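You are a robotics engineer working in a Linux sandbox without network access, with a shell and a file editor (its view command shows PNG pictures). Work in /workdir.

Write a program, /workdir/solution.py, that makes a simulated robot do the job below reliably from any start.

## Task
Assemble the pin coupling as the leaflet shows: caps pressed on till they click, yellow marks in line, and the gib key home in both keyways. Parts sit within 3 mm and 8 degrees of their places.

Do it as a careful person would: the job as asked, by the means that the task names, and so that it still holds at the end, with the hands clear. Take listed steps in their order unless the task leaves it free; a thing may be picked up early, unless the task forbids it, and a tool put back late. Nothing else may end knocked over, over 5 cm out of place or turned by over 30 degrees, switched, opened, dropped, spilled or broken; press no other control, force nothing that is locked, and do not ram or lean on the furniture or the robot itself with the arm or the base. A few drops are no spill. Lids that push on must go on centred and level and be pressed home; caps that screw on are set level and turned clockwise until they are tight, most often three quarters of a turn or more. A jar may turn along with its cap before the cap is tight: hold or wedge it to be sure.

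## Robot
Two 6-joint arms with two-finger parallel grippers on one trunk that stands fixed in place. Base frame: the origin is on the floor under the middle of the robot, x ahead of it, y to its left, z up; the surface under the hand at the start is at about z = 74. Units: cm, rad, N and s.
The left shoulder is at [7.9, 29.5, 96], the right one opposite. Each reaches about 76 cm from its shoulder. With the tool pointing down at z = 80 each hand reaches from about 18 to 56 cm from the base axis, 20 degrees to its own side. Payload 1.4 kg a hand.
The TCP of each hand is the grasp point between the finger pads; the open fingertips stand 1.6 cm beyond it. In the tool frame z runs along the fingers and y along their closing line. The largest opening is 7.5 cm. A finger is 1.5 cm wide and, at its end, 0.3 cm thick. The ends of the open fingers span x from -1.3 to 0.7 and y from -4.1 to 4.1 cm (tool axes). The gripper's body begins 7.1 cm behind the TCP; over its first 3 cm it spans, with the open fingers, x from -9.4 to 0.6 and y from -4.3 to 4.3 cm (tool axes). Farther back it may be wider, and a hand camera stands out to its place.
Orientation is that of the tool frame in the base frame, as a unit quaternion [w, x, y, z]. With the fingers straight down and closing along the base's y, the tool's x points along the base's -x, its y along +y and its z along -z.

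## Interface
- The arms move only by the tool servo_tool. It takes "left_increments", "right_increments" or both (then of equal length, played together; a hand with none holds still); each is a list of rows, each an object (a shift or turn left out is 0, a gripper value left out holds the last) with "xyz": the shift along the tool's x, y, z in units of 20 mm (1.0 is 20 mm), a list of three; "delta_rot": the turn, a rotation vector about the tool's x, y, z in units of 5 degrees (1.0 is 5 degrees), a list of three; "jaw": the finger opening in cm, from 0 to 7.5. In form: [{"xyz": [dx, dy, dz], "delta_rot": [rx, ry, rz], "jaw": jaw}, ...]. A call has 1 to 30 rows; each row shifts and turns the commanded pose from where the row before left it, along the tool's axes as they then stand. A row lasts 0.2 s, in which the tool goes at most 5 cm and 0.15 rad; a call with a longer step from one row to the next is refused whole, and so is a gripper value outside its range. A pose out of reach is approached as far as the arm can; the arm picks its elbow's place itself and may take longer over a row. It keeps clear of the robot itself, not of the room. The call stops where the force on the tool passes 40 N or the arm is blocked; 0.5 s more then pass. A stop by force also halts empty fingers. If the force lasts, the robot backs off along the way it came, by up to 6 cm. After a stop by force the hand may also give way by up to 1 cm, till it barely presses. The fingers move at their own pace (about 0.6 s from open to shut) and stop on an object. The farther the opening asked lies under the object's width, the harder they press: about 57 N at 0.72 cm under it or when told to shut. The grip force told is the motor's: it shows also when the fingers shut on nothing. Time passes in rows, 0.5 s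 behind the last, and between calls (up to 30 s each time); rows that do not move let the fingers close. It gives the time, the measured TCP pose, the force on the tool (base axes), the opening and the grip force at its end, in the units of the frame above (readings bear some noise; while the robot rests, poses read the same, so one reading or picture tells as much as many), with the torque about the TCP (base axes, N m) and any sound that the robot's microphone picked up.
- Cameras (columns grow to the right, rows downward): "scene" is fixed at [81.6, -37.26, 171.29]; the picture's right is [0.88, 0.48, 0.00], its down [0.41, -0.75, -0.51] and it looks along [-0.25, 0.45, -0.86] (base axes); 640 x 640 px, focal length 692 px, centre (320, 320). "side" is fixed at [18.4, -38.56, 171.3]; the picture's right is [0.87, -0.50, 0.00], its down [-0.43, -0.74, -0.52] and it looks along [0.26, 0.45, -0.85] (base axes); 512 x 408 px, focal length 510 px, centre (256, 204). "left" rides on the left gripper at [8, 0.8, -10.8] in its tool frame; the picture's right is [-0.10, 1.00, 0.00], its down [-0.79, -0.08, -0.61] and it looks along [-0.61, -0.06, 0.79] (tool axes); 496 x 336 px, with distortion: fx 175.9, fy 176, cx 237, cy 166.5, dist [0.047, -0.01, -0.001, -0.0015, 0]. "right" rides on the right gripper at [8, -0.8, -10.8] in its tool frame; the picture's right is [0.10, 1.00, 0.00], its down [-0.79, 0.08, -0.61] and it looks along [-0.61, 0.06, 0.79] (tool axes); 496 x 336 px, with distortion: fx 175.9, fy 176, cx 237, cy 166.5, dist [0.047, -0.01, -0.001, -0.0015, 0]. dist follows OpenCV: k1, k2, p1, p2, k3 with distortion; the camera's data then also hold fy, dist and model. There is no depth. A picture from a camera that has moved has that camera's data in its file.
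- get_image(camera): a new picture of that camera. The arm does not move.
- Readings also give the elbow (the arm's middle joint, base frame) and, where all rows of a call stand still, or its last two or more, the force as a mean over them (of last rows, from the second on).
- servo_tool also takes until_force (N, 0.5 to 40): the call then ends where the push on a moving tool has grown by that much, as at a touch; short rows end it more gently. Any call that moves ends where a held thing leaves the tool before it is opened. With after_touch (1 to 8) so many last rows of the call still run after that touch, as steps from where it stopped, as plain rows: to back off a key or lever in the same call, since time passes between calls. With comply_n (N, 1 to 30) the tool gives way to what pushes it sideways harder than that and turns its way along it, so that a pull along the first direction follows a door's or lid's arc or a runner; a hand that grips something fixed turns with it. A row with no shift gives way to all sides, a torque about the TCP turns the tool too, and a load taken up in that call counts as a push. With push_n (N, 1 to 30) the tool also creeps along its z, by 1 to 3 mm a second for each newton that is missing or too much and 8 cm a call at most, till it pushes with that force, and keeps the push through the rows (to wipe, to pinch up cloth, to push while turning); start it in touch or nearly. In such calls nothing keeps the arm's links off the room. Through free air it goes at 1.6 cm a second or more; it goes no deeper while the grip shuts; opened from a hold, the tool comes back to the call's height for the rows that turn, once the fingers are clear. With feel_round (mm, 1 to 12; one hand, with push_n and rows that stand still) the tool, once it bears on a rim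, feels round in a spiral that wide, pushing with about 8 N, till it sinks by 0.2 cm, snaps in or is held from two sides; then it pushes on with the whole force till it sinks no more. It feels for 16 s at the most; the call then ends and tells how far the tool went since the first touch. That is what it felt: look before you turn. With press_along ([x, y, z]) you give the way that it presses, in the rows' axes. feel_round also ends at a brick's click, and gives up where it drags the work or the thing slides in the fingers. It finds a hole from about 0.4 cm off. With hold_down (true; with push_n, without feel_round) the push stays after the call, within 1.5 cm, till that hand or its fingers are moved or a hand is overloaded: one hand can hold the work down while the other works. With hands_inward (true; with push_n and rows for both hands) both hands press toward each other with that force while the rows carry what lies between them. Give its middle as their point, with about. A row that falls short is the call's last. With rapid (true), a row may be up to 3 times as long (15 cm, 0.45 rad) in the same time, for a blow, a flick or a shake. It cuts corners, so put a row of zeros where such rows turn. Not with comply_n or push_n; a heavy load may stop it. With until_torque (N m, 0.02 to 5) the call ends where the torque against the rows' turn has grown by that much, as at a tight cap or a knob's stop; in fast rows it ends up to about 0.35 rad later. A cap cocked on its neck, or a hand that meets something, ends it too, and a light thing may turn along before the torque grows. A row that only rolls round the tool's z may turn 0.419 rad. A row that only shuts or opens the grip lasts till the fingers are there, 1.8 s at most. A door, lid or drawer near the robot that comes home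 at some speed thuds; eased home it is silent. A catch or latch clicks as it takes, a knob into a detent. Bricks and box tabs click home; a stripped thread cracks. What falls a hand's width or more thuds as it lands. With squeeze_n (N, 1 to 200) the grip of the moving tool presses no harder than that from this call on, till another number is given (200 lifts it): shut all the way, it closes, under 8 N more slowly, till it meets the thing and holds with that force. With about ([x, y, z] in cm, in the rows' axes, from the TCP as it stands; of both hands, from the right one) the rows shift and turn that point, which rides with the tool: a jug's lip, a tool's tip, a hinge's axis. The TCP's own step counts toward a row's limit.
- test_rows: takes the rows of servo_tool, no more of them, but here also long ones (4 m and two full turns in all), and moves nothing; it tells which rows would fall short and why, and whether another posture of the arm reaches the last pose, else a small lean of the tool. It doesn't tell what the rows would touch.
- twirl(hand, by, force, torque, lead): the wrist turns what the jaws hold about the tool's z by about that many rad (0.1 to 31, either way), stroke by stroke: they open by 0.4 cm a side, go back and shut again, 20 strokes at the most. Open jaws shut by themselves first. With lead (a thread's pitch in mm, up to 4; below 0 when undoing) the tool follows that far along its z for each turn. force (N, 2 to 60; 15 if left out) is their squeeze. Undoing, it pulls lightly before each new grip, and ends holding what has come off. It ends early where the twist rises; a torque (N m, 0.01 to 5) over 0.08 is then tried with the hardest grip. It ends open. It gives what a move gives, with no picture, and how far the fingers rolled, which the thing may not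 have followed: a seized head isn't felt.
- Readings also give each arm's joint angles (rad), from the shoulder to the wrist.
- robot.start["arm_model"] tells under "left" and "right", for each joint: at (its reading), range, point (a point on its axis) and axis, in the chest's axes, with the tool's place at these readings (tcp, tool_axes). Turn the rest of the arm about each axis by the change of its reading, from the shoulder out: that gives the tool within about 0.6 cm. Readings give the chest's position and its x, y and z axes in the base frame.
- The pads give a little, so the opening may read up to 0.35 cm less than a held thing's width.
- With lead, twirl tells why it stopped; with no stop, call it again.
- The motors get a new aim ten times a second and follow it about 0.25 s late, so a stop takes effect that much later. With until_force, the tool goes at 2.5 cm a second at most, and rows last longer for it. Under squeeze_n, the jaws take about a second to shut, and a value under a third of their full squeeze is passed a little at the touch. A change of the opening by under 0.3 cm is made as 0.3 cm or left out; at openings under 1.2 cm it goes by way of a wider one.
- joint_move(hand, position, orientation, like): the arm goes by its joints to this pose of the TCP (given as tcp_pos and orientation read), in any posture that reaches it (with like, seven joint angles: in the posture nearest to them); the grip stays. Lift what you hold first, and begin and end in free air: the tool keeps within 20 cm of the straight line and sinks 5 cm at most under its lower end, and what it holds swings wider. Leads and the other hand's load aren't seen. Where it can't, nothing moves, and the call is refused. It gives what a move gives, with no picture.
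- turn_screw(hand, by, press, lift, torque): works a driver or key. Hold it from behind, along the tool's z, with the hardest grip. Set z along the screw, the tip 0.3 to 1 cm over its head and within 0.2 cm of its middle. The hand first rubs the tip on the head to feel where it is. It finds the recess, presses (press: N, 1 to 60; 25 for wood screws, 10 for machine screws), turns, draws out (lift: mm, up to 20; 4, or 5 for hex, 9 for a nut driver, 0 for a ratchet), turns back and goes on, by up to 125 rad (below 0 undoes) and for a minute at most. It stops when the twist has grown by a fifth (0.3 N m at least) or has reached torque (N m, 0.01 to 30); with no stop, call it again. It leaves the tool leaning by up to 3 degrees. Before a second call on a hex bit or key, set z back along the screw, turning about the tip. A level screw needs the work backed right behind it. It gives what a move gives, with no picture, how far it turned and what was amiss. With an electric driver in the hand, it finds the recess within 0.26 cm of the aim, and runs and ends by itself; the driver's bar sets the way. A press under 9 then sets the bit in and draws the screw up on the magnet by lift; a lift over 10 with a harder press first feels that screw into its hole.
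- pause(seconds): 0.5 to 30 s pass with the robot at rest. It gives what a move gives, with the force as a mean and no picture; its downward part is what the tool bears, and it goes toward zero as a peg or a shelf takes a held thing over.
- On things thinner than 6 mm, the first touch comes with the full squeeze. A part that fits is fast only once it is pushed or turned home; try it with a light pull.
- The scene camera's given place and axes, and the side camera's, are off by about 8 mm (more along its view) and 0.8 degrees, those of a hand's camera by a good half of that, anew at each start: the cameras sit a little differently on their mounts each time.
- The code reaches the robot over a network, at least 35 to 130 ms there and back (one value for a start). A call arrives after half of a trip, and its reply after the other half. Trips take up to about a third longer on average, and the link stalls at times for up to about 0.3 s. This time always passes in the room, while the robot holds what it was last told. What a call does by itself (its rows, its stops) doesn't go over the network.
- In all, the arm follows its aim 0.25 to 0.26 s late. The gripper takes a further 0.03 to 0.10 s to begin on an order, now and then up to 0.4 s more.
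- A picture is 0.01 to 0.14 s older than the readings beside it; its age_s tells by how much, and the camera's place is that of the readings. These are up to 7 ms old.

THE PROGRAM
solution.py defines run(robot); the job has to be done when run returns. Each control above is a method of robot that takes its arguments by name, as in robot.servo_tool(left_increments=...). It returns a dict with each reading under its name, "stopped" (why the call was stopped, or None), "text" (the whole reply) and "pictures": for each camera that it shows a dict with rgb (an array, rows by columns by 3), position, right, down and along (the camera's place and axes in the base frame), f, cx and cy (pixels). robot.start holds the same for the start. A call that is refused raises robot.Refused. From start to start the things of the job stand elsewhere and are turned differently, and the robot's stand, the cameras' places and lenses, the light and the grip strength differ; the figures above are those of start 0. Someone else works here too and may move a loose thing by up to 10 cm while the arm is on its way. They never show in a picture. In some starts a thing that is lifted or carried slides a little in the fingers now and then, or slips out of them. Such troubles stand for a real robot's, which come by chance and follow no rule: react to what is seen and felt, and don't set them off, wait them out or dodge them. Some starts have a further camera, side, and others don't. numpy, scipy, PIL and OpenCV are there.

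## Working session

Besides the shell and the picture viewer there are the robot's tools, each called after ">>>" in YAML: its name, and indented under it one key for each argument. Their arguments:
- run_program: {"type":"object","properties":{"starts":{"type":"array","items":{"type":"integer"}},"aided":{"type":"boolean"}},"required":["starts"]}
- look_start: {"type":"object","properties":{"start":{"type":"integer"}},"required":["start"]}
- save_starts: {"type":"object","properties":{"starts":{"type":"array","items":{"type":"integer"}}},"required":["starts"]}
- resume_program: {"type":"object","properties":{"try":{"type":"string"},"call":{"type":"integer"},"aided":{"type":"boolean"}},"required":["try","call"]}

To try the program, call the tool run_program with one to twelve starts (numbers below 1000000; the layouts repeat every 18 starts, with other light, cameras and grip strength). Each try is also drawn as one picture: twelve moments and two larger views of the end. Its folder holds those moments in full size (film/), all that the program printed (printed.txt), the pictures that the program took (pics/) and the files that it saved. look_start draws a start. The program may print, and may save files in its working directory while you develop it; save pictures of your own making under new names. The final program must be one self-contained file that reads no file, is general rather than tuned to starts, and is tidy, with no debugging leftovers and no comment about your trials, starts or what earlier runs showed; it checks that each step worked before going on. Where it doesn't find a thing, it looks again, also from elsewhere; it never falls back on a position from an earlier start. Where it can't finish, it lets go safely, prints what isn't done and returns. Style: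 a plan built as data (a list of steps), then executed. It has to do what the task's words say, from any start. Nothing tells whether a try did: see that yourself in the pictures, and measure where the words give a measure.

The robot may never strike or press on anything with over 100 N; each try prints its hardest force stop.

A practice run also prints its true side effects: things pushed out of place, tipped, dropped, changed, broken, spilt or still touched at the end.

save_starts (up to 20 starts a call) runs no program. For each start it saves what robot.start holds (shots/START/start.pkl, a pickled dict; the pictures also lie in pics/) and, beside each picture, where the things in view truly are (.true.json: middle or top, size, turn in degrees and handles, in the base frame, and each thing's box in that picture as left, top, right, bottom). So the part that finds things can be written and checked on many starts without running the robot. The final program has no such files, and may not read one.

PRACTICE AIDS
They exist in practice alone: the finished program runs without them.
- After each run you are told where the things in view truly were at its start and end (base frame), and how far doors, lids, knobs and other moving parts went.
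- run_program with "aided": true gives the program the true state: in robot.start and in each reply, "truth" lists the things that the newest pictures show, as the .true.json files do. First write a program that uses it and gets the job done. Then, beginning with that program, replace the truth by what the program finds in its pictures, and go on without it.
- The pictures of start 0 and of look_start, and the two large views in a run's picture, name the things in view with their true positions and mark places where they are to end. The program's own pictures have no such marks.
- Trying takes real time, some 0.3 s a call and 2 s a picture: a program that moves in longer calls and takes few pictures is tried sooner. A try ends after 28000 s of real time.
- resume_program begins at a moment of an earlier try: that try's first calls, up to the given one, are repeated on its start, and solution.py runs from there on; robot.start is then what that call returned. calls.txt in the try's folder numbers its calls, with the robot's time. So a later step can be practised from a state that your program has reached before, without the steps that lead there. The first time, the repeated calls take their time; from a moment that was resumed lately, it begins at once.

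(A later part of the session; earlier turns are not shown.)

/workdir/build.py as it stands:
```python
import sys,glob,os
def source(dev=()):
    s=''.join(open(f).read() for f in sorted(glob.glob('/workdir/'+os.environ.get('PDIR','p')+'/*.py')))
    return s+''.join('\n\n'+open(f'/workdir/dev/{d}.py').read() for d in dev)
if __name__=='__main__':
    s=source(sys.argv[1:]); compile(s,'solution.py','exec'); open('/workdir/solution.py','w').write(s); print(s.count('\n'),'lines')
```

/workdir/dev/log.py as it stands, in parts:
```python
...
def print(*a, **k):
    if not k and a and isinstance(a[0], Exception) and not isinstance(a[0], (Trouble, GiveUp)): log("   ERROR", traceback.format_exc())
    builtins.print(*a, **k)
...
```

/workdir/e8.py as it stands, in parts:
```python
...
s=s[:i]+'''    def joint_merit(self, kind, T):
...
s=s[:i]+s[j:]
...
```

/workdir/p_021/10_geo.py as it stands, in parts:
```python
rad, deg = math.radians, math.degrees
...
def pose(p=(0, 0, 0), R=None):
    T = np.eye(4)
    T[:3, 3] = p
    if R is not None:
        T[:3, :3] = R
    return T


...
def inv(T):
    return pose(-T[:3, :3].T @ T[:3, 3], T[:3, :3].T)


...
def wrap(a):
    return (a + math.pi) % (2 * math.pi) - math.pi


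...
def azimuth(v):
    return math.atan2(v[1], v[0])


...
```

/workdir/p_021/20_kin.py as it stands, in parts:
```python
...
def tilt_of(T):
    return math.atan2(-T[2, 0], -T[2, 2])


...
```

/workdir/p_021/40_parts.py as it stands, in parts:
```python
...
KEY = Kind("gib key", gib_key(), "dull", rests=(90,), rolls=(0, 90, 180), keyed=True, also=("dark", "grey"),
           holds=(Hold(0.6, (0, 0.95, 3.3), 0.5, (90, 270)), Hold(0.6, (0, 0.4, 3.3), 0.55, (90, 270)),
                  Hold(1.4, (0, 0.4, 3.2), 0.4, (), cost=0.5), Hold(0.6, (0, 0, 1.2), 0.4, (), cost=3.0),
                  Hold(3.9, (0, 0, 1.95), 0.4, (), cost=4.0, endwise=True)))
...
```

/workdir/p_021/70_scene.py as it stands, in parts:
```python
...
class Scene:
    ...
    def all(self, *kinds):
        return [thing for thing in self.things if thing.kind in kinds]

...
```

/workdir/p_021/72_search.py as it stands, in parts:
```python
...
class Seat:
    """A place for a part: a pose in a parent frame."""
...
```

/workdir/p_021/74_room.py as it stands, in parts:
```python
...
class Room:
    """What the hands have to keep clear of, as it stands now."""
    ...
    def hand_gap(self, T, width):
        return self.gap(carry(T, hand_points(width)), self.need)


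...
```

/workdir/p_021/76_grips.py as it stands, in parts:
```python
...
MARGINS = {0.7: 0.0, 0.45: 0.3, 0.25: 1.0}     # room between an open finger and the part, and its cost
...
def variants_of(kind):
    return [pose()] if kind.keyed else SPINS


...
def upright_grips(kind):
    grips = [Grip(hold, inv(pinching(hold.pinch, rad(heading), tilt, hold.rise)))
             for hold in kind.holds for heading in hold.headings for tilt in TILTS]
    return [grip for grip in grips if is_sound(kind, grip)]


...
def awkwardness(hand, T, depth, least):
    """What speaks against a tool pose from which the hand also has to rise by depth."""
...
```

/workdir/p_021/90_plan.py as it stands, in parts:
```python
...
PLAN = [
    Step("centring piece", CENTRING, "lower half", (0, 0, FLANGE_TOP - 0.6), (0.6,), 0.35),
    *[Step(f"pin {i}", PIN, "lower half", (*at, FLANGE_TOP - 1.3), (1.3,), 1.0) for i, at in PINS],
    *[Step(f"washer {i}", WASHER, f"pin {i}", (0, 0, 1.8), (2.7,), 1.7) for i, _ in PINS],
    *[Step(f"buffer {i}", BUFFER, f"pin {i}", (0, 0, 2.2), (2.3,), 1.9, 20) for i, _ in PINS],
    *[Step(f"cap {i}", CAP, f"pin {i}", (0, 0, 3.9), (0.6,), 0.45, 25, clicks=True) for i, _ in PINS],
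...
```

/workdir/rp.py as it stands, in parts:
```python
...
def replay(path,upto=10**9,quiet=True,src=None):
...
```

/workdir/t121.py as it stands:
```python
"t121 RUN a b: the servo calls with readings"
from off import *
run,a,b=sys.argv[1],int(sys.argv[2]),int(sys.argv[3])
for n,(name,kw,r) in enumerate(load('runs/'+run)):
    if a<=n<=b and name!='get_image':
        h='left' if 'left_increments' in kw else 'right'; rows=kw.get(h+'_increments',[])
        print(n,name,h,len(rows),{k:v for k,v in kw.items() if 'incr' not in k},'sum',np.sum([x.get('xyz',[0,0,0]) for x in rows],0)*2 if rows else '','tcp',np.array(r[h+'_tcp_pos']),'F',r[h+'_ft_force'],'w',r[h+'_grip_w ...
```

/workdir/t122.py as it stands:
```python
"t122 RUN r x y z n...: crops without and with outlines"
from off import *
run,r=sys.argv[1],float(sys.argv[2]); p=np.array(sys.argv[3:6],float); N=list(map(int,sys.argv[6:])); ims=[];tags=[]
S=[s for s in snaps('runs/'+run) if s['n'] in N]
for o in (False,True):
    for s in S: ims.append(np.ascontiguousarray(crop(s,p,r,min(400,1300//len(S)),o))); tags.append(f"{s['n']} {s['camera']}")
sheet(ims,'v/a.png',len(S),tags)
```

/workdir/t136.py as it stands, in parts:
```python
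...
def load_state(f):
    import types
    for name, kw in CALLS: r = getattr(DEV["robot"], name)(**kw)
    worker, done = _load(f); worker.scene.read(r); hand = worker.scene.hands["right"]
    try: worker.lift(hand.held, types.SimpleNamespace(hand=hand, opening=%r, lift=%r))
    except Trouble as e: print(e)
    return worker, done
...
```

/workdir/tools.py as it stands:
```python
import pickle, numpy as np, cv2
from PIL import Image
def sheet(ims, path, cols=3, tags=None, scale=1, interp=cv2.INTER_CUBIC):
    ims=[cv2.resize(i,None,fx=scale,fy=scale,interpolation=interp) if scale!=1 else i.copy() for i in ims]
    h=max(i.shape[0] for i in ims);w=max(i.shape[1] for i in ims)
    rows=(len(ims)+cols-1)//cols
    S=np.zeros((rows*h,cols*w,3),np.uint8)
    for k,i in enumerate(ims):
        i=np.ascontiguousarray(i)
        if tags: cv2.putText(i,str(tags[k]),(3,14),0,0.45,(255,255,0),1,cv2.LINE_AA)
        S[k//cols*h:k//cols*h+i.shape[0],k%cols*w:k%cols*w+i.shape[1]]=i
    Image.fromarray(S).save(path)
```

```bash
cd /workdir && cat > t139.py <<'E'
"t139 RUN: room round the shut and the open hand for the upright grips at the seats"
import sys,rp,glob
from off import np,source
run=sys.argv[1]
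ns=rp.replay('runs/'+run,10**9,quiet=False,src=source(['rec','log']))
ns['DEV']['robot']=ns['ROBOT']; globals().update({k:v for k,v in ns.items() if not k.startswith('__') and k!='run'})
for name in sys.argv[2:]:
    step=[s for s in PLAN if s.name.replace(' ','')==name][0]
    worker,done=load_state(open(glob.glob('runs/'+run+'/state_*_'+name+'.pkl')[0],'rb')); sc=worker.scene
    seat=Seat(done[step.on], pose(step.at), step.rims, step.bite, step.force, step.clicks)
    t=[t for t in sc.all(step.kind) if t.state=='loose'][0]; room=Room(sc,t)
    print(name)
    for g in upright_grips(step.kind):
        T=seat.T@inv(g.local); head=deg(wrap(azimuth(T[:3,1])-math.pi/2))
        if step.kind is KEY:
            print('  hold',step.kind.holds.index(g.hold),'tilt %.0f head %.0f'%(deg(tilt_of(T)),head),'shut %.2f'%room.hand_gap(T,g.hold.width),'open',[round(float(room.hand_gap(T,g.hold.width+2*m)),2) for m in MARGINS], [ '%.2f'%awkwardness(h,T,seat.depth,0.02) for h in sc.hands.values()])
        else:
            Ts=[seat.T@V@inv(g.local) for V in variants_of(step.kind)[::3]]
            print('  hold',step.kind.holds.index(g.hold),'tilt %.0f'%(deg(tilt_of(T))),'shut',np.array([room.hand_gap(T,g.hold.width) for T in Ts]),'open',np.array([room.hand_gap(T,g.hold.width+0.9) for T in Ts]))
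E
python3 -W ignore t139.py 023_start165 gibkey | cut -c1-200 | head -70;  python3 -W ignore t139.py 023_start165 cap4 buffer4 washer4 pin4 centringpiece | cut -c1-200 | awk 'NR%3==1 || !/hold/' | head -60
```

```text
gibkey
  hold 0 tilt -32 head -90 shut 0.12 open [0.41, 0.27, 0.19] ['inf', '2.56']
  hold 0 tilt -25 head -90 shut 0.23 open [0.45, 0.38, 0.3] ['inf', '2.10']
  hold 0 tilt -15 head -90 shut 0.19 open [0.36, 0.33, 0.26] ['inf', '1.61']
  hold 0 tilt -5 head -90 shut 0.22 open [0.26, 0.25, 0.23] ['inf', '1.33']
  hold 0 tilt 5 head -90 shut -0.13 open [0.18, 0.08, -0.03] ['inf', '2.49']
  hold 0 tilt 15 head -90 shut -0.43 open [-0.05, -0.25, -0.36] ['inf', 'inf']
  hold 0 tilt 25 head -90 shut -0.72 open [-0.21, -0.45, -0.55] ['inf', 'inf']
  hold 0 tilt 33 head -90 shut -0.85 open [-0.24, -0.49, -0.69] ['inf', 'inf']
  hold 0 tilt 40 head -90 shut -0.91 open [-0.23, -0.47, -0.67] ['inf', 'inf']
  hold 0 tilt 46 head -90 shut -0.93 open [-0.24, -0.49, -0.69] ['inf', 'inf']
  hold 0 tilt 51 head -90 shut -0.92 open [-0.23, -0.48, -0.68] ['inf', 'inf']
  hold 0 tilt 55 head -90 shut -0.92 open [-0.23, -0.48, -0.67] ['inf', 'inf']
  hold 0 tilt 58 head -90 shut -0.93 open [-0.23, -0.48, -0.68] ['3.01', 'inf']
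  hold 0 tilt 62 head -90 shut -0.93 open [-0.23, -0.48, -0.68] ['2.71', 'inf']
  hold 0 tilt -32 head 90 shut -0.92 open [-0.24, -0.49, -0.69] ['inf', 'inf']
  hold 0 tilt -25 head 90 shut -0.93 open [-0.23, -0.48, -0.68] ['inf', 'inf']
  hold 0 tilt -15 head 90 shut -0.93 open [-0.23, -0.48, -0.68] ['inf', 'inf']
  hold 0 tilt -5 head 90 shut -0.92 open [-0.23, -0.48, -0.68] ['inf', 'inf']
  hold 0 tilt 5 head 90 shut -0.92 open [-0.23, -0.47, -0.67] ['inf', 'inf']
  hold 0 tilt 15 head 90 shut -0.79 open [-0.22, -0.47, -0.65] ['inf', '1.10']
  hold 0 tilt 25 head 90 shut -0.52 open [-0.1, -0.3, -0.42] ['inf', '0.93']
  hold 0 tilt 33 head 90 shut -0.30 open [0.07, -0.11, -0.2] ['inf', '1.02']
  hold 0 tilt 40 head 90 shut -0.09 open [0.26, 0.1, -0.0] ['inf', '1.22']
  hold 0 tilt 46 head 90 shut 0.07 open [0.29, 0.23, 0.14] ['inf', '1.47']
  hold 0 tilt 51 head 90 shut 0.05 open [0.24, 0.2, 0.13] ['inf', '1.72']
  hold 0 tilt 55 head 90 shut 0.04 open [0.21, 0.18, 0.11] ['inf', '1.96']
  hold 0 tilt 58 head 90 shut 0.03 open [0.19, 0.18, 0.1] ['inf', '2.16']
  hold 0 tilt 62 head 90 shut -0.00 open [0.18, 0.17, 0.07] ['inf', '2.44']
  hold 1 tilt -32 head -90 shut -0.34 open [0.07, -0.11, -0.23] ['inf', '2.56']
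  hold 1 tilt -25 head -90 shut -0.33 open [0.08, -0.1, -0.22] ['inf', '2.10']
  hold 1 tilt -15 head -90 shut -0.36 open [0.06, -0.12, -0.25] ['inf', '1.61']
  hold 1 tilt -5 head -90 shut -0.33 open [0.08, -0.1, -0.22] ['inf', '1.35']
  hold 1 tilt 5 head -90 shut -0.58 open [-0.09, -0.31, -0.43] ['inf', '2.84']
  hold 1 tilt 15 head -90 shut -0.79 open [-0.23, -0.45, -0.63] ['inf', 'inf']
  hold 1 tilt 25 head -90 shut -0.92 open [-0.23, -0.48, -0.67] ['inf', 'inf']
  hold 1 tilt 33 head -90 shut -0.92 open [-0.23, -0.48, -0.68] ['inf', 'inf']
  hold 1 tilt 40 head -90 shut -0.93 open [-0.23, -0.48, -0.68] ['inf', 'inf']
  hold 1 tilt 46 head -90 shut -0.93 open [-0.24, -0.48, -0.68] ['inf', 'inf']
  hold 1 tilt 51 head -90 shut -0.93 open [-0.23, -0.48, -0.68] ['inf', 'inf']
  hold 1 tilt 55 head -90 shut -0.92 open [-0.24, -0.48, -0.68] ['inf', 'inf']
  hold 1 tilt 58 head -90 shut -0.93 open [-0.23, -0.48, -0.68] ['2.81', 'inf']
  hold 1 tilt 62 head -90 shut -0.93 open [-0.23, -0.48, -0.68] ['2.66', 'inf']
  hold 1 tilt -32 head 90 shut -0.92 open [-0.24, -0.48, -0.68] ['inf', 'inf']
  hold 1 tilt -25 head 90 shut -0.91 open [-0.22, -0.47, -0.67] ['inf', 'inf']
  hold 1 tilt -15 head 90 shut -0.93 open [-0.23, -0.48, -0.68] ['inf', 'inf']
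  hold 1 tilt -5 head 90 shut -0.92 open [-0.22, -0.47, -0.67] ['inf', 'inf']
  hold 1 tilt 5 head 90 shut -0.92 open [-0.23, -0.48, -0.67] ['inf', 'inf']
  hold 1 tilt 15 head 90 shut -0.91 open [-0.23, -0.47, -0.67] ['inf', '1.15']
  hold 1 tilt 25 head 90 shut -0.88 open [-0.22, -0.47, -0.67] ['inf', '0.94']
  hold 1 tilt 33 head 90 shut -0.72 open [-0.18, -0.4, -0.54] ['inf', '1.02']
  hold 1 tilt 40 head 90 shut -0.58 open [-0.08, -0.29, -0.43] ['inf', '1.22']
  hold 1 tilt 46 head 90 shut -0.46 open [-0.01, -0.2, -0.34] ['inf', '1.46']
  hold 1 tilt 51 head 90 shut -0.49 open [-0.02, -0.22, -0.36] ['inf', '1.71']
  hold 1 tilt 55 head 90 shut -0.51 open [-0.03, -0.24, -0.38] ['inf', '1.95']
  hold 1 tilt 58 head 90 shut -0.54 open [-0.05, -0.26, -0.4] ['inf', '2.15']
  hold 1 tilt 62 head 90 shut -0.62 open [-0.09, -0.31, -0.47] ['inf', '2.43']
cap4
  hold 0 tilt -16 shut [0.21 0.21 0.21 0.21 0.21 0.21 0.21 0.21] open [0.26 0.26 0.26 0.26 0.26 0.26 0.26 0.26]
  hold 0 tilt 14 shut [0.21 0.21 0.21 0.21 0.21 0.21 0.21 0.21] open [0.27 0.27 0.27 0.27 0.27 0.27 0.27 0.27]
  hold 0 tilt 39 shut [0.21 0.21 0.21 0.21 0.21 0.21 0.21 0.21] open [0.23 0.23 0.23 0.23 0.23 0.23 0.23 0.23]
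  hold 0 tilt 54 shut [0.21 0.21 0.21 0.21 0.21 0.21 0.21 0.21] open [0.23 0.23 0.23 0.23 0.23 0.23 0.23 0.23]
buffer4
  hold 0 tilt -16 shut [0.17 0.01 0.17 0.03 0.17 0.17 0.17 0.17] open [ 0.15 -0.08  0.35 -0.05  0.35  0.42  0.42  0.23]
  hold 0 tilt 14 shut [0.17 0.17 0.17 0.17 0.17 0.17 0.17 0.17] open [0.36 0.43 0.43 0.25 0.13 0.43 0.43 0.1 ]
  hold 0 tilt 39 shut [0.17 0.17 0.17 0.17 0.17 0.17 0.17 0.17] open [0.39 0.38 0.38 0.17 0.32 0.38 0.38 0.12]
  hold 0 tilt 54 shut [0.17 0.17 0.17 0.17 0.17 0.17 0.17 0.17] open [0.25 0.39 0.39 0.1  0.25 0.36 0.39 0.21]
washer4
  hold 0 tilt -16 shut [-0.58 -0.36 -0.54 -0.3   0.16  0.16  0.16  0.13] open [-0.43 -0.39 -0.4  -0.37 -0.15  0.18  0.17 -0.21]
  hold 0 tilt 14 shut [0.1  0.15 0.15 0.14 0.01 0.15 0.15 0.03] open [-0.18  0.18  0.17 -0.22 -0.24  0.17  0.17 -0.33]
  hold 0 tilt 39 shut [ 0.14  0.15  0.15  0.15 -0.09  0.15  0.15 -0.03] open [-0.2   0.17  0.17 -0.2  -0.27  0.17  0.17 -0.34]
  hold 0 tilt 54 shut [ 0.15  0.15  0.15  0.15 -0.26 -0.33 -0.18 -0.3 ] open [-0.12  0.17  0.17 -0.2  -0.4  -0.33 -0.13 -0.37]
  hold 1 tilt -33 shut [-0.78 -0.51 -0.76 -0.49  0.1   0.2   0.2   0.2 ] open [-0.45 -0.72 -0.57 -0.54 -0.17  0.56  0.22 -0.17]
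  hold 1 tilt -6 shut [0.07 0.1  0.09 0.14 0.21 0.21 0.21 0.21] open [-0.2   0.07  0.08 -0.2  -0.12  0.57  0.56 -0.2 ]
  hold 1 tilt 24 shut [0.1  0.19 0.19 0.19 0.19 0.19 0.19 0.18] open [-0.1   0.56  0.41 -0.19 -0.01  0.56  0.56 -0.06]
  hold 1 tilt 45 shut [0.18 0.18 0.18 0.18 0.13 0.18 0.18 0.11] open [ 0.04  0.56  0.56 -0.12 -0.09  0.49  0.43 -0.18]
  hold 1 tilt 57 shut [ 0.19  0.19  0.19  0.19 -0.26 -0.25 -0.23 -0.36] open [ 0.09  0.56  0.56 -0.12 -0.27 -0.17 -0.05 -0.27]
pin4
  hold 0 tilt -32 shut [ 0.73  0.73  0.73  0.73 -0.18 -0.36 -0.19  0.73] open [ 0.53  0.73  0.53  0.45 -0.24 -0.24 -0.24  0.45]
  hold 0 tilt -5 shut [0.7  0.73 0.7  0.73 0.5  0.58 0.5  0.73] open [0.42 0.73 0.42 0.44 0.21 0.73 0.21 0.44]
  hold 0 tilt 25 shut [0.72 0.73 0.72 0.73 0.7  0.73 0.7  0.73] open [0.5  0.73 0.49 0.47 0.43 0.73 0.43 0.47]
  hold 0 tilt 46 shut [0.63 0.73 0.63 0.73 0.73 0.73 0.73 0.73] open [0.41 0.56 0.41 0.4  0.54 0.73 0.54 0.39]
  hold 0 tilt 58 shut [0.34 0.52 0.31 0.6  0.68 0.73 0.68 0.59] open [0.19 0.1  0.19 0.18 0.42 0.73 0.42 0.17]
  hold 1 tilt -25 shut [1.14 1.43 1.14 1.05 0.04 0.5  0.01 1.06] open [0.97 1.43 0.97 0.66 0.29 0.6  0.3  0.67]
  hold 1 tilt 5 shut [0.89 1.27 0.88 1.05 0.94 1.27 0.94 1.05] open [0.66 1.37 0.65 0.67 0.73 1.36 0.72 0.67]
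  hold 1 tilt 33 shut [1.11 1.43 1.1  1.04 1.2  1.43 1.2  1.04] open [0.9  1.43 0.9  0.65 1.03 1.43 1.03 0.65]
  hold 1 tilt 51 shut [1.02 1.12 1.02 1.03 1.19 1.43 1.18 1.03] open [0.84 0.82 0.83 0.64 1.   1.43 0.99 0.64]
  hold 1 tilt 62 shut [0.5  0.73 0.48 0.82 1.04 1.43 1.03 0.81] open [0.62 0.35 0.62 0.42 0.81 1.43 0.81 0.42]
centringpiece
  hold 0 tilt -25 shut [0.23 0.23 0.23 0.23 0.23 0.23 0.23 0.23] open [0.23 0.23 0.23 0.23 0.23 0.23 0.23 0.23]
  hold 0 tilt 5 shut [0.23 0.23 0.23 0.23 0.23 0.23 0.23 0.23] open [0.23 0.23 0.23 0.23 0.23 0.23 0.23 0.23]
  hold 0 tilt 33 shut [0.23 0.23 0.23 0.23 0.23 0.23 0.23 0.23] open [0.23 0.23 0.23 0.23 0.23 0.23 0.23 0.23]
  hold 0 tilt 51 shut [0.23 0.23 0.23 0.23 0.23 0.23 0.23 0.23] open [0.23 0.23 0.23 0.23 0.23 0.23 0.23 0.23]
  hold 0 tilt 62 shut [ 0.23  0.23  0.23  0.23  0.23 -0.73  0.23  0.23] open [ 0.23  0.23  0.23  0.23  0.23 -0.73  0.23  0.23]
  hold 1 tilt -15 shut [1.01 1.01 1.01 1.01 1.01 1.01 1.01 1.01] open [1.01 1.01 1.01 1.01 1.01 1.01 1.01 1.01]
  hold 1 tilt 15 shut [1.01 1.01 1.01 1.01 1.01 1.01 1.01 1.01] open [1.01 1.01 1.01 1.01 1.01 1.01 1.01 1.01]
  hold 1 tilt 40 shut [1.01 1.01 1.01 1.01 1.01 1.01 1.01 1.01] open [1.01 1.01 1.01 1.01 1.01 1.01 1.01 1.01]
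  hold 1 tilt 55 shut [1.01 1.01 1.01 1.01 1.01 1.01 1.01 1.01] open [1.01 1.01 1.01 1.01 1.01 1.01 1.01 1.01]
```

```bash
cd /workdir && python3 -W ignore t121.py 023_start164 924 952 | cut -c1-220; python3 -W ignore t122.py 023_start164 4 46 -6.9 85 933 934 937 939 941 944
```

```text
924 servo_tool right 14 {'until_force': 13.0} sum [-2.13 -0.16  3.28] tcp [45.64 -7.25 86.3 ] F [-0.9, -2.0, 1.3] w 0.49 ff 53.4 stopped in row 14 (right hand): the force on the t
927 servo_tool right 5 {'push_n': 20, 'press_along': [-0.43419513814672506, 0.01419520391320026, 0.9007069879797744]} sum [0 0 0] tcp [45.55 -7.2  85.9 ] F [-4.4, -12.3, 19.8] w 0.49 ff 53.2 
928 servo_tool right 2 {} sum [ 0.88  0.08 -1.53] tcp [45.67 -7.12 86.35] F [-1.0, -3.7, 2.3] w 0.49 ff 52.9 
931 servo_tool right 1 {} sum [0 0 0] tcp [45.67 -7.08 86.31] F [-0.4, -0.4, -0.6] w 1.98 ff 0.2 
932 servo_tool right 11 {} sum [ 3.43  0.38 -6.58] tcp [45.66 -7.16 93.51] F [-0.8, -0.2, -1.8] w 1.98 ff 0.1 
935 servo_tool left 12 {} sum [-17.98  25.33   0.19] tcp [32.69 32.64 98.52] F [0.4, -0.4, -0.2] w 7.49 ff 0.1 
936 servo_tool right 30 {} sum [ 2.   -6.55  2.46] tcp [45.13 -5.54 91.78] F [1.0, 0.3, 1.1] w 7.49 ff 0.1 
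938 servo_tool right 28 {} sum [-0.77  7.35 -1.26] tcp [45.68 -6.74 92.81] F [-4.2, -1.7, -0.1] w 2.62 ff 0.1 
940 servo_tool right 1 {} sum [-0.12  0.19  0.57] tcp [45.84 -6.95 92.04] F [1.0, 0.4, -0.2] w 2.05 ff 0.2 
942 servo_tool right 10 {'until_force': 14.0} sum [ 0.58 -0.34  4.29] tcp [45.78 -6.6  88.07] F [0.3, -1.0, 1.7] w 2.05 ff 0.1 
944 servo_tool right 1 {'until_force': 14.0} sum [ 0.06 -0.09  0.34] tcp [45.63 -6.63 87.42] F [3.8, 2.7, -0.7] w 2.05 ff 0.0 
946 servo_tool right 1 {'until_force': 14.0} sum [-0.04 -0.01 -0.35] tcp [45.63 -6.62 87.79] F [-3.6, -1.7, -0.7] w 2.05 ff 0.0 
948 servo_tool right 1 {'squeeze_n': 200} sum [0 0 0] tcp [45.67 -6.6  87.84] F [-1.0, -0.4, -1.3] w 0.0 ff 37.0 
949 servo_tool right 1 {} sum [0 0 0] tcp [45.68 -6.61 87.83] F [-0.6, 0.7, 0.1] w 2.01 ff 0.1 
950 servo_tool right 8 {} sum [-0.24  0.17 -4.9 ] tcp [45.57 -6.62 92.58] F [0.7, 0.4, -1.8] w 2.01 ff 0.1 
```

View /workdir/v/a.png

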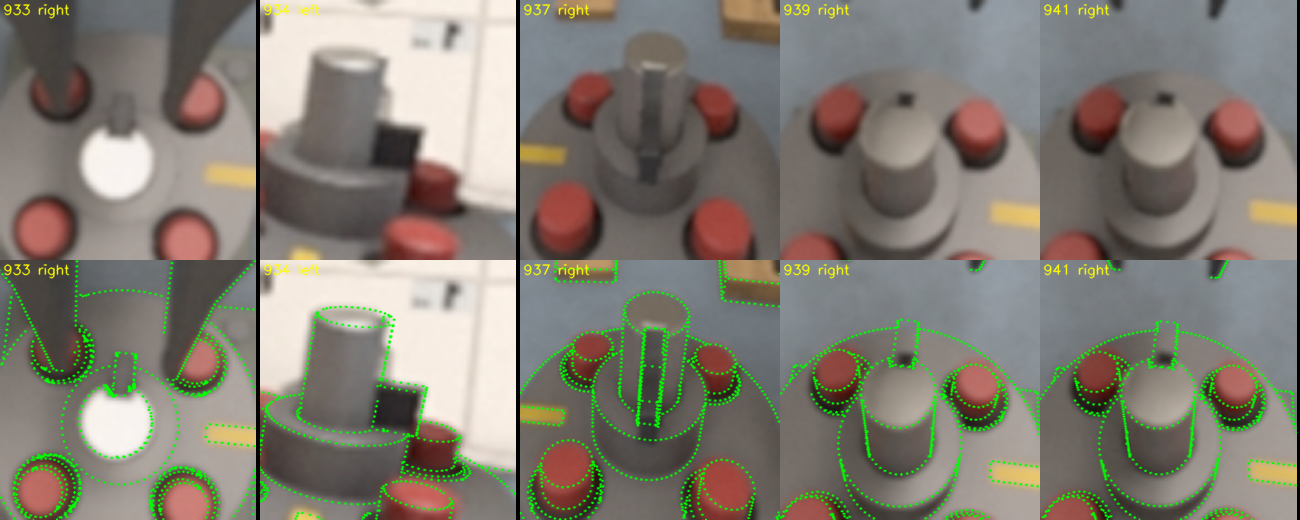

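```bash
cd /workdir && cat p/84_lookout.py
```

```text
# ---------------------------------------------------------------- looking round

SURVEY = ((0, 0), (10, 18), (8, 40), (-8, 40), (-10, 20), (-24, 18))     # from the lower half, to each hand's own side
WIDE = ((50, 27), (42, 30), (60, 25), (35, 34), (70, 24))     # a camera's dip in degrees and its distance
CLOSE = ((50, 16), (40, 18), (60, 17), (45, 21), (72, 18), (60, 23), (32, 24))
CAMERA_DIP = rad(52.4)     # of a hand's camera with the fingers straight down
SURE_RATE = 0.55
LEAST_EXPOSURE = 0.4     # of a part in a picture that is to tell whether it is there


def way_of(bearing, dip):
    return np.array([math.cos(bearing) * math.cos(dip), math.sin(bearing) * math.cos(dip), -math.sin(dip)])


def looking_at(hand, point, bearing, dip, distance, over, aside):
    """The tool's pose whose camera sees a point along a bearing and dip, that far off the line to the fingers."""
    R = attitude(bearing + aside, CAMERA_DIP + over - dip)
    return pose(point - distance * way_of(bearing, dip) - R @ hand.camera.local[:3, 3], R)


def viewpoint(room, hand, point, bearing, ways):
    """A free pose from which a hand's camera sees a point along a bearing, or None."""
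    for aside, (dip, distance) in product(np.radians([0, 30, -30]), ways):
        T = looking_at(hand, point, bearing, rad(dip), distance, rad(20), aside)
        if hand.leeway_at(angles_of(hand.side, T)) > 0.08 and room.hand_gap(T, 7.5) > 2:
            return T
    return None


class Lookout:
    """Takes the cameras to where they see what is needed."""

    def __init__(self, scene, motion):
        self.scene, self.motion = scene, motion
        self.fixed = [name for name in scene.cameras if name not in scene.hands]

    def first_look(self):
        pictures = self.scene.robot.start["pictures"]
        views = [self.scene.picture(name, pictures[name]) for name in self.fixed + list(self.scene.hands) if name in pictures]
        Search(self.scene, views).find([BASE, UPPER], 2, 9)

    def go(self, hand, T):
        """Takes an empty hand to a viewpoint. Returns whether it got there."""
        if T is None or hand.held:
            return False
        try:
            self.motion.travel(hand, T, jaw=7.5)
        except Trouble:
            return False
        return True

    @contextmanager
    def album(self):
        """A list for pictures that are kept for a while."""
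        kept = []
        try:
            yield kept
        finally:
            for view in kept:
                self.scene.belief.drop(view.frame)

    def search(self, stops, swing=0.0):
        """Looks at some points, each with a hand, and brings the scene up to date."""
        scene = self.scene
        with self.album() as kept:
            kept += [scene.look(name, keep=True) for name in scene.hands if scene.lost]
            scene.lost.clear()
            for hand, point in stops:
                if self.go(hand, viewpoint(Room(scene), hand, point, azimuth(point - root_of(hand.side)) + swing, WIDE)):
                    kept.append(scene.look(hand.name, *scene.near(point, 15), keep=True))
            self.motion.park_both()
            Search(scene, [scene.look(name, *scene.things) for name in self.fixed] + kept).find_all()

    def survey(self, swing=0.0):
        x, y = self.scene.all(BASE)[0].T[:2, 3] if self.scene.all(BASE) else (50, 0)
        self.search([(hand, np.array([x + dx, y + dy * hand.side, TABLE + 2]))
                     for hand in self.scene.hands.values() for dx, dy in SURVEY], swing)

    def seek_lost(self):
        if self.scene.lost:
            self.search(list(product(self.scene.hands.values(), self.scene.lost)))

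    def confirm(self, hand, thing, doubt=0.0):
        """Looks at a part that a hand has come to, and at what stands round it. All may be off by some doubt,
        but what is half hidden is sought more closely, as it is easily mistaken."""
        scene = self.scene
        near = [other for other in scene.near(thing.middle, 9) if other.state == "loose"]

        def exposure(other):
            return other.kind.shape.exposure(other.T, hand.camera.T[:3, 3], scene.placed(other))

        for other in near + scene.racks_under(thing):
            if not other.parent:
                off = doubt * (1 if other.depth or exposure(other) > 0.7 else 0.3)
                other.loosen(level_spread(other.T, off, (20 if other.kind is KEY else 4) * off, 0, 0.1 * off))
        view = scene.look(hand.name, thing, *near)
        rate, least = view.seen[thing].rate if thing in view.seen else 0.0, DOUBTFUL_MERIT if is_upright(thing.T) else GOOD_MERIT
        if exposure(thing) > LEAST_EXPOSURE and rate < SURE_RATE and Search(scene, [view], thing).worth()[0] < least:
            scene.lose(thing)
            raise Trouble(f"the {thing.kind.name} isn't where it was")
        return view

    def circle(self, thing, point, *bearings):
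        """Brings a camera close to a point of a part again and again, along bearings as new as can be. Yields its hand."""
        room, others, taken, places = Room(self.scene), self.scene.placed(thing), list(bearings), []
        for bearing in np.radians(np.arange(0, 360, 30)):
            ways = sorted(CLOSE, key=lambda way: -round(4 * thing.kind.shape.exposure(thing.T, point - way[1] * way_of(bearing, rad(way[0])), others)))
            poses = [(hand, viewpoint(room, hand, point, bearing, ways)) for hand in self.scene.hands.values()]
            places += [(hand, bearing, T, thing.kind.shape.exposure(thing.T, (T @ hand.camera.local)[:3, 3], others))
                       for hand, T in poses if T is not None]

        def worth(place):
            hand, bearing, T, exposure = place
            return exposure * (0.2 + min([1.8] + [abs(wrap(bearing - other)) for other in taken])) - 0.01 * norm((T - hand.T)[:3, 3])

        while places:
            places.sort(key=worth)
            hand, bearing, T, _ = places.pop()
            if self.go(hand, T):
                taken.append(bearing)
                yield hand

    def inspect(self, thing):
        """Looks closely at a part from three sides and finds anew what it is and how it rests, if it is there."""
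        scene, point, found = self.scene, thing.middle, thing
        with self.album() as kept:
            kept += [scene.look(hand.name, keep=True) for hand in islice(self.circle(thing, point), 3)]
            if kept:
                T = thing.T
                scene.forget(thing)
                kinds = [kind for kind in scene.lacks(PARTS) if kind.colour in thing.kind.shows]
                search = Search(scene, kept)
                former = search.refitted(thing.kind, T) if T[2, 2] > 0.99 and thing.kind in kinds else NOTHING
                found = search.explain(search.views[0], search.views[0].pixels(search.centred(thing.kind, point)), kinds, former)
        if found:
            found.checked = True
        else:
            scene.empty.append(point)
        scene.weed()

    def check(self, kind):
        """Inspects the parts of a kind of which it isn't sure how they rest, the likeliest first."""
        while True:
            things = [thing for thing in self.scene.all(kind) if thing.state == "loose" and not thing.checked]
            if not things:
                return
            self.inspect(max(things, key=lambda thing: thing.merit))

    def find_keyway(self, shaft):
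        """Looks at a standing shaft from several sides until its keyway shows clearly."""
        scores = np.zeros(len(TURNS))
        for hand in islice(self.circle(shaft, carry(shaft.T, (0, 0, 5.5))), 5):
            view = self.confirm(hand, shaft, 0.5)
            if shaft in view.seen:
                scores += keyway_scores(view, shaft, self.scene.blockers(view, SHAFT.shape, shaft.T, shaft))
            if scores.max() > scores[abs(wrap(TURNS - TURNS[scores.argmax()])) > rad(25)].max() + 6:
                break
        if not scores.any():
            raise Trouble("the shaft's keyway can't be seen")
        off = wrap(TURNS[scores.argmax()] - azimuth(shaft.T[:3, 0]))
        if not shaft.turn_known or abs(off) > rad(12):
            shaft.rebase(spun(off))
            shaft.loosen(spread_of(0, 0, 0, 0, 0, 5))
        shaft.turn_known = True

    def watch(self, hand, tool, then):
        """Brings the other hand's camera to where it sees the held part from another side, with the tool at a pose."""
        other, room, part = self.motion.other(hand), Room(self.scene), hand.held
        P, balls = tool @ part.local, balls_at(hand, hand.T, tool, then)
        point = carry(P, part.kind.shape.middle)
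        ray = unit(point - (tool @ hand.camera.local)[:3, 3])
        blockers = [(hand.shape, tool), (arm_shape(hand.side, angles_of(hand.side, tool)), pose())] + self.scene.placed(part)

        def worth(eye):
            return part.kind.shape.exposure(P, eye, blockers) * (1.05 - (unit(point - eye) @ ray) ** 2)

        ways = [(worth(point - 22 * way_of(bearing, dip)), bearing, dip)
                for bearing in np.radians(np.arange(0, 360, 15)) for dip in np.radians([20, 32, 45, 60])]
        options = sorted([(score / distance, bearing, dip, distance) for score, bearing, dip in ways
                          for distance in (17, 20, 24, 29, 35)], reverse=True)
        eye, (right, down, along) = other.camera.T[:3, 3], carry(inv(other.camera.T), point)
        blockers.append((other.shape, other.T))
        present = (abs(right) < along and -0.7 * along < down < 0.2 * along) * worth(eye) / norm(point - eye)
        for score, bearing, dip, distance in options:
            if 0.7 * score <= present:
                return
            for over, aside in np.radians([(12, 35), (12, -35), (24, 0), (24, 25), (24, -25), (0, 42), (0, -42)]):
                T = looking_at(other, point, bearing, dip, distance, over, aside)
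                if (other.leeway_at(angles_of(other.side, T)) > 0.08 and balls_gap(balls_at(other, T), balls) > ARM_GAP + 1
                        and fingertips(T) > SAFE_HEIGHT - 1 and room.hand_gap(T, other.width) > TRAVEL_GAP):
                    way = find_way(room, other, hand, T, other.width)
                    if way:
                        self.motion.play(other, way)
                        return
                    break
```

```bash
cd /workdir && sed -n 110,330p p/72_search.py; grep -n "_MERIT" p/70_scene.py p/60_belief.py p/50_view.py | head
```

```text
class Volume:
    """The space round a point over some ground: how surely pictures show a part's colour there, and the room that it has."""

    def __init__(self, search, kind, point, ground):
        self.kind, self.point, self.ground, self.step = kind, point, ground, 0.07 * (1 + kind.shape.radius)
        self.corner = np.r_[point[:2] - 22 * self.step, ground - 0.3]
        grid = self.corner + self.step * np.moveaxis(np.mgrid[:45, :45, :24], 0, -1)
        self.votes = search.votes(kind, grid.reshape(-1, 45, 3)).reshape(grid.shape[:3])
        self.gaps = search.gaps(grid.reshape(-1, 3)).reshape(grid.shape[:3])
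        self.points = np.vstack([kind.shape.skin, kind.shape.core[:len(kind.shape.skin)]]) - kind.shape.middle

    def fill(self, middles, turns, leaning=False):
        """How well the part fills what the pictures show, up to 1, for some places of its middle and turns."""
        at = np.moveaxis(middles[:, None] + self.points @ turns.transpose(0, 2, 1) - self.corner, -1, 0) / self.step
        gap = map_coordinates(self.gaps, at, order=1, cval=4).min(1)
        return map_coordinates(self.votes, at, order=1, cval=-1).mean(1) - np.maximum(-0.1 - gap, 0) - leaning * np.maximum(gap, 0)

    def placed(self, rows):
        """The middles and turns for rows of x, y, roll, tilt and yaw."""
        turns = Rotation.from_euler("zyz", rows[:, 2:], degrees=True).as_matrix()
        return np.c_[rows[:, :2], self.ground + ((self.kind.shape.middle - self.kind.shape.corners) @ turns[:, 2].T).max(0)], turns

    def climb(self, start, spread, tries):
        """The row about a start that fills best."""
        rng, fine = np.random.default_rng(0), np.minimum(spread, (0.5, 0.5, 0, 12, 25))
        rows = start + rng.normal(size=(tries, 5)) * spread
        for share in (0.6, 0.35, 0.2, 0.1, 0):
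            best = rows[np.argsort(-self.fill(*self.placed(rows), spread[3] > 0))[:12]]
            rows = np.vstack([best, np.repeat(best, 12, 0) + share * fine * rng.normal(size=(144, 5))])
        return best[0]

    def poses(self):
        """The best poses for each way to rest or to lean, with either end ahead."""
        kind, wide = self.kind, 0.4 * self.kind.shape.radius + 0.2
        for roll, tilt, leaning in product(kind.rolls, kind.rests, (0, 1) if self.gaps[11:-11, 11:-11, 3:].min() < 0.5 else (0,)):
            rows = [self.climb(np.r_[self.point[:2], roll, tilt, 0], (wide, wide, 0, 20 * leaning, 180 * bool(tilt % 180 or leaning)), 1200)]
            if tilt % 180 and not kind.two_way:
                other_end = np.r_[rows[0][:3], 180 - rows[0][3] if leaning else tilt, rows[0][4] + 180]
                rows.append(self.climb(other_end, (0.4, 0.4, 0, 8 * leaning, 8), 200))
            for middle, R in zip(*self.placed(np.array(rows))):
                yield pose(middle - R @ kind.shape.middle, R)


class Search:
    """Finds what is missing from the scene in some pictures. A thing that is in question counts as missing."""

    def __init__(self, scene, views, in_question=None):
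        self.scene, self.thing, self.masks = scene, in_question, {}
        self.views = [view for view in views if not view.amiss] or views

    @property
    def known(self):
        return [thing for thing in self.scene.things if thing is not self.thing]

    def blockers(self, view, kind, T):
        return self.scene.blockers(view, kind.shape, T, self.thing)

    def gaps(self, points):
        """How far each of some points is from the known things."""
        middle = points.mean(0)
        reach = norm(points - middle, axis=1).max() + 4
        return np.min([np.full(len(points), 4.0)] + [thing.kind.shape.distance(carry(inv(thing.T), points))
                      for thing in self.known if norm(thing.middle - middle) < thing.kind.shape.radius + reach], axis=0)

    def can_rest(self, kind, T):
        """Whether such a thing at T is on the table, keeps out of the known things, and has one to lean on if it leans.
        What seems to lie along the table's edge or the leaflet's foot is that edge."""
        core, margin = carry(T, kind.shape.core), -1.5 if kind.colour in VIVID else 0 if is_upright(T) else 1
        if not is_upright(T) and any(LEAFLET.shape.distance(carry(inv(sheet.T), core)).max() < 2 for sheet in self.scene.all(LEAFLET)):
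            return False
        return self.scene.inland(core.mean(0)) > margin and -0.3 < self.gaps(core).min() < (math.inf if lies_flat(kind, T) else 0.9)

    def cover(self, view, things, robot=False):
        """The mask of some things, and of the robot."""
        key = view, robot, self.scene.belief.stamp, *things
        if key not in self.masks:
            placed = [(thing.kind.shape, thing.T) for thing in things] + view.robot_shapes() * robot
            self.masks = dict(list(self.masks.items())[-60:] + [(key, view.paint(placed, 2) * np.int16(ONE))])
        return self.masks[key]

    def unexplained(self, view, uv):
        """How surely some pixels show something that isn't known yet."""
        return view.read(view.colours["any"], uv) * (1 - view.read(self.cover(view, self.scene.things, True), uv))

    def alike(self, view, kind):
        """The mask of the known things on which a kind's colour shows."""
        return self.cover(view, [thing for thing in self.known if kind.colour in thing.kind.shows])

    def votes(self, kind, points):
        """How surely the nearest pictures show an unknown thing of a kind's colour at some rows of points, from -1 to 1."""
        middle, votes = points.mean((0, 1)), np.zeros(points.shape[:2])
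        views = sorted((view for view in self.views if view.shows(view.pixels(middle))), key=lambda view: -view.scale(middle))[:6]
        for view in views:
            uv, reach = view.pixels(points), norm(points - middle, axis=2).max()
            vote = (2 * view.read(view.colours[kind.colour], uv) - 1) * (1 - view.read(self.alike(view, kind), uv)) * view.shows(uv)
            behind = view.read(self.cover(view, self.known, True), uv) * vote != 0
            vote[behind] *= view.sees(points[behind], [(shape, T) for shape, T in self.scene.placed(self.thing) + view.robot_shapes()
                                                       if shape.may_hide(T, view.eye, middle, reach)])
            votes += vote * view.scale(middle) / sum(view.scale(middle) for view in views)
        return votes

    def spots(self, view, colour, covers, thinnest, thickest):
        """The middles of patches of a colour, beside some things, whose half widths lie in a range."""
        mask = (view.colours[colour] - self.cover(view, covers, True) > ONE / 2).astype(np.uint8)
        _, labels, stats, _ = cv2.connectedComponentsWithStats(1 - mask, connectivity=4)
        depth = cv2.distanceTransform(mask | (stats[labels, 4] < 300), cv2.DIST_L2, 5)
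        depth = cv2.GaussianBlur(depth, (0, 0), 0.8)
        uv = np.argwhere((depth >= cv2.dilate(depth, np.ones((7, 7)))) & (depth > 1))[:, ::-1]
        found, around = [], np.linspace(0, 2 * math.pi, 24, endpoint=False)
        for u, v in sorted(uv, key=lambda at: -depth[at[1], at[0]]):
            p = view.on_plane((u, v), TABLE + 1)[0]
            half = depth[v, u] / view.scale(p)
            rim = (u, v) + (2 * depth[v, u] + 3) * np.c_[np.cos(around), np.sin(around)]
            if (self.scene.inland(p) > -1.5 * (colour in VIVID) and thinnest < half < thickest
                    and view.read(view.colours[colour], rim).min() < 0.3
                    and all(math.hypot(u - a, v - b) > 2.5 * depth[b, a] for a, b in found)):
                found.append((u, v))
                yield np.array([u, v], float), half

    def merit(self, view, kind, T, fit=None):
        """How well a picture bears out such a thing at T, from about 0 to 2, and how much that counts."""
        shape, shown = kind.shape, view.shown(fit) if fit else T
        blockers = self.blockers(view, kind, T)
        line = view.outline(shape, T, blockers, 2.0, shown)
        core = view.pixels(carry(shown, shape.core[view.sees(carry(T, shape.core), blockers)]))
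        if len(line.uv) < 8 or len(core) < 15:
            return 0.0, 0.0
        share = {name: view.read(colour, core).mean() for name, colour in view.colours.items()}
        fill = ramp(max(share["any"], share["dull"] * (kind is KEY)), 0.1, 0.7) * ramp(share[kind.colour], 0.05, 0.35)
        hull = cv2.convexHull(view.pixels(carry(shown, shape.corners)).astype(np.float32))[:, 0]
        rim = np.vstack([hull + s * (np.roll(hull, 1, 0) - hull) for s in (0.17, 0.5, 0.83)])
        lengths = np.tile(norm(np.roll(hull, 1, 0) - hull, axis=1), 3)
        out = np.tile(unit(hull - np.roll(hull, 1, 0))[:, ::-1] * (1, -1), (3, 1))
        halo = self.unexplained(view, rim + 3 * out) @ lengths / lengths.sum()
        if kind.colour == "grey":
            warmth, around = (view.read(view.colours["warmth"], uv) for uv in (core, rim + 4 * out))
            warmer = ramp(np.median(warmth) - max(np.percentile(around, 35), -0.04), 0.04, 0.13)
            fill = max(fill, warmer * ramp(share["any"] - share["grey"], 0.5, 0.1)) * ramp(3 * share["red"] + share["tan"], 0.7, 0.3)
        edges = min(view.agreement(line, blur=0.6) / shape.contrast, 1.05)
        merit = edges + fill * (1 - view.read(self.alike(view, kind), core).mean() * ramp(edges, 0.42, 0.2)) - halo
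        if kind.mark and view.sees(carry(T, [kind.mark]), blockers)[0]:
            merit += 0.5 * (view.read(view.colours["tan"], view.pixels(carry(shown, kind.mark) + np.c_[disc(0.3, 0.3), np.zeros(5)])).max() - 1)
        for z, up, holed in kind.ends:
            face = np.vstack([0.55 * unit(disc(1.5, 1)[[0, 1, 2, 3, 5, 6, 7, 8]]), disc(0.25, 0.125)]) @ np.eye(2, 3) + z * Z
            wide = up * unit(carry(inv(shown), view.eye) - z * Z)[2] * view.scale(T[:3, 3])
            if wide > 2 and view.sees(carry(T, face), blockers).all():
                ring, middle = np.split(view.read(view.tones, view.pixels(carry(shown, face)))[:, 0], [8])
                merit -= 0.55 * ramp(wide, 2, 4.5) * abs(ramp(1 - middle.min() / np.median(ring), 0.18, 0.42) - holed)
        return merit, line.share * len(core) / len(shape.core) * min(view.scale(T[:3, 3]) / 6, 2) ** 2

    def joint_merit(self, kind, T):
        """The mean merit of a pose in all pictures."""
        merits = []
        for view in self.views:
            line = view.outline(kind.shape, T, self.blockers(view, kind, T), 2.5)
            at = view.sweep(T, line, spread_of(0.12, 0.12, 0.12, 0, 0, 0))[0] if len(line.uv) >= 8 else None
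            merits.append((0.0, 0.0) if at is None else self.merit(view, kind, at))
        merits, weights = np.array(merits).T
        return merits @ weights / (weights.sum() + 0.03)

    def fitted(self, kind, T, spread, source=None):
        """The mean merit and closeness of a thing fitted near T in each picture, and its pose in the best picture with
        that picture. If T was found in one of them, the other cameras may be off from that one."""
        found = [(0.03, 0.0, 0.0, T, None)]
        for view in self.views:
            apart = 2 * spread_in(inv(T) @ source.frame.T, source.frame.doubt(view.frame)) if source else 0
            fit = view.fit(kind.shape, T, spread + apart, self.blockers(view, kind, T))
            if fit:
                merit, weight = self.merit(view, kind, fit.T, fit)
                found.append((weight, merit, view.closeness(fit.line), fit.T, view))
        weights, merits, closeness = np.array([entry[:3] for entry in found]).T
        return merits @ weights / weights.sum(), closeness @ weights / weights.sum(), *found[np.argmax(weights * merits)][3:]

    def guesses(self, view, kind, uv, tilt, roll=0):
        """The poses of such a thing, resting at a tilt and roll, whose edges suit a spot best."""
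        ranked, height = [], carry(resting(kind, np.zeros(3), 0, roll, tilt, 0), kind.shape.middle)[2]
        for ground in self.scene.grounds(view, uv, height) if kind.holds else [TABLE]:
            for yaw in range(0, 360, 10 if kind.mark else 20) if tilt % 180 or kind.mark else [0]:
                T = resting(kind, view.on_plane(uv, ground + height)[0], ground, roll, tilt, yaw)
                line = view.outline(kind.shape, T, self.blockers(view, kind, T), 3.0)
                if len(line.uv) >= 6:
                    T, score = view.sweep(T, line, level_spread(T, 0.25 * kind.shape.radius + 0.2, 0))
                    ranked.append((score * line.share ** 0.3, T))
        fits = [view.fit(kind.shape, T, level_spread(T, 0.4, 6), self.blockers(view, kind, T))
                for _, T in sorted(ranked, key=first)[-8 if kind.mark else -3:]]
        rated = [(self.merit(view, kind, fit.T, fit)[0], fit.T) for fit in fits if fit and self.can_rest(kind, fit.T)]
        return [T for merit, T in rated if merit > max([DOUBTFUL_MERIT] + [other - 0.2 for other, _ in rated])]

    def standing(self, view, kind, uv):
        """The upright pose for a spot that all pictures bear out best: their merit, the kind, the pose and the picture."""
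        return max([(self.fitted(kind, T, SNUG, view)[0], kind, T, view) for T in self.guesses(view, kind, uv, 0)],
                   key=first, default=NOTHING)

    def anyhow(self, view, kind, uv, rivals):
        """A list of the same for a part that may also lie or lean, with some rival poses and their pictures."""
        rays = {ground: np.array([view.on_plane(uv + disc(2, 2), ground + height) for height in (0.2, 0.5, 0.9, 1.4)])
                for ground in self.scene.grounds(view, uv, 0.6)}
        volumes = [Volume(self, kind, ray.mean((0, 1)), ground) for ground, ray in rays.items() if np.max(self.votes(kind, ray)) > LEAST_FILL]

        def fill(T):
            return max(volume.fill(carry(T, [kind.shape.middle]), T[None, :3, :3])[0] for volume in volumes)

        poses = [T for volume in volumes for T in volume.poses() if self.can_rest(kind, T) and fill(T) > LEAST_FILL]
        if not poses:
            return []
        fullest = max(poses, key=fill)
        middle, sources = carry(fullest, kind.shape.middle), sorted(self.views, key=lambda other: -self.merit(other, kind, fullest)[1])[:3]
        poses = [(T, sources[0]) for T in poses] + [(T, source) for source, tilt, roll in product(sources, kind.rests, kind.rolls) if tilt
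                                                    for T in self.guesses(source, kind, source.pixels(middle), tilt, roll)]
        poses = rivals + [entry for entry in poses if fill(entry[0]) > fill(fullest) - 0.2]
        merits, closeness = np.array([self.fitted(kind, T, SNUG, source)[:2] for T, source in poses]).T
        merits += CLOSE_WORTH * closeness + [min(fill(T) - fill(fullest), 0) - rarity(kind, T) for T, _ in poses]
        return [(merit - CLOSE_WORTH * closeness[merits.argmax()], kind, *entry) for merit, entry in zip(merits, poses)]

    def centred(self, kind, point):
        """The middle of what shows a kind's colour round a point."""
        offsets = disc(2.4, 0.2) @ np.eye(2, 3)
        weights = (np.maximum(self.votes(kind, point + offsets[None])[0], 0) + 1e-3) * np.exp(-(offsets ** 2).sum(1) / 3)
        return point + weights @ offsets / weights.sum()

    def refitted(self, kind, T):
p/70_scene.py:6:POOR_MERIT, DOUBTFUL_MERIT, LEAST_MERIT, GOOD_MERIT = 0.6, 0.75, 0.9, 1.0
p/70_scene.py:7:CLEAR_MERIT, FAIR_MERIT, SURE_MERIT = 1.15, 1.25, 1.7
p/60_belief.py:119:        return self.merit >= (FAIR_MERIT if self.checked or not self.kind.holds else SURE_MERIT)
```

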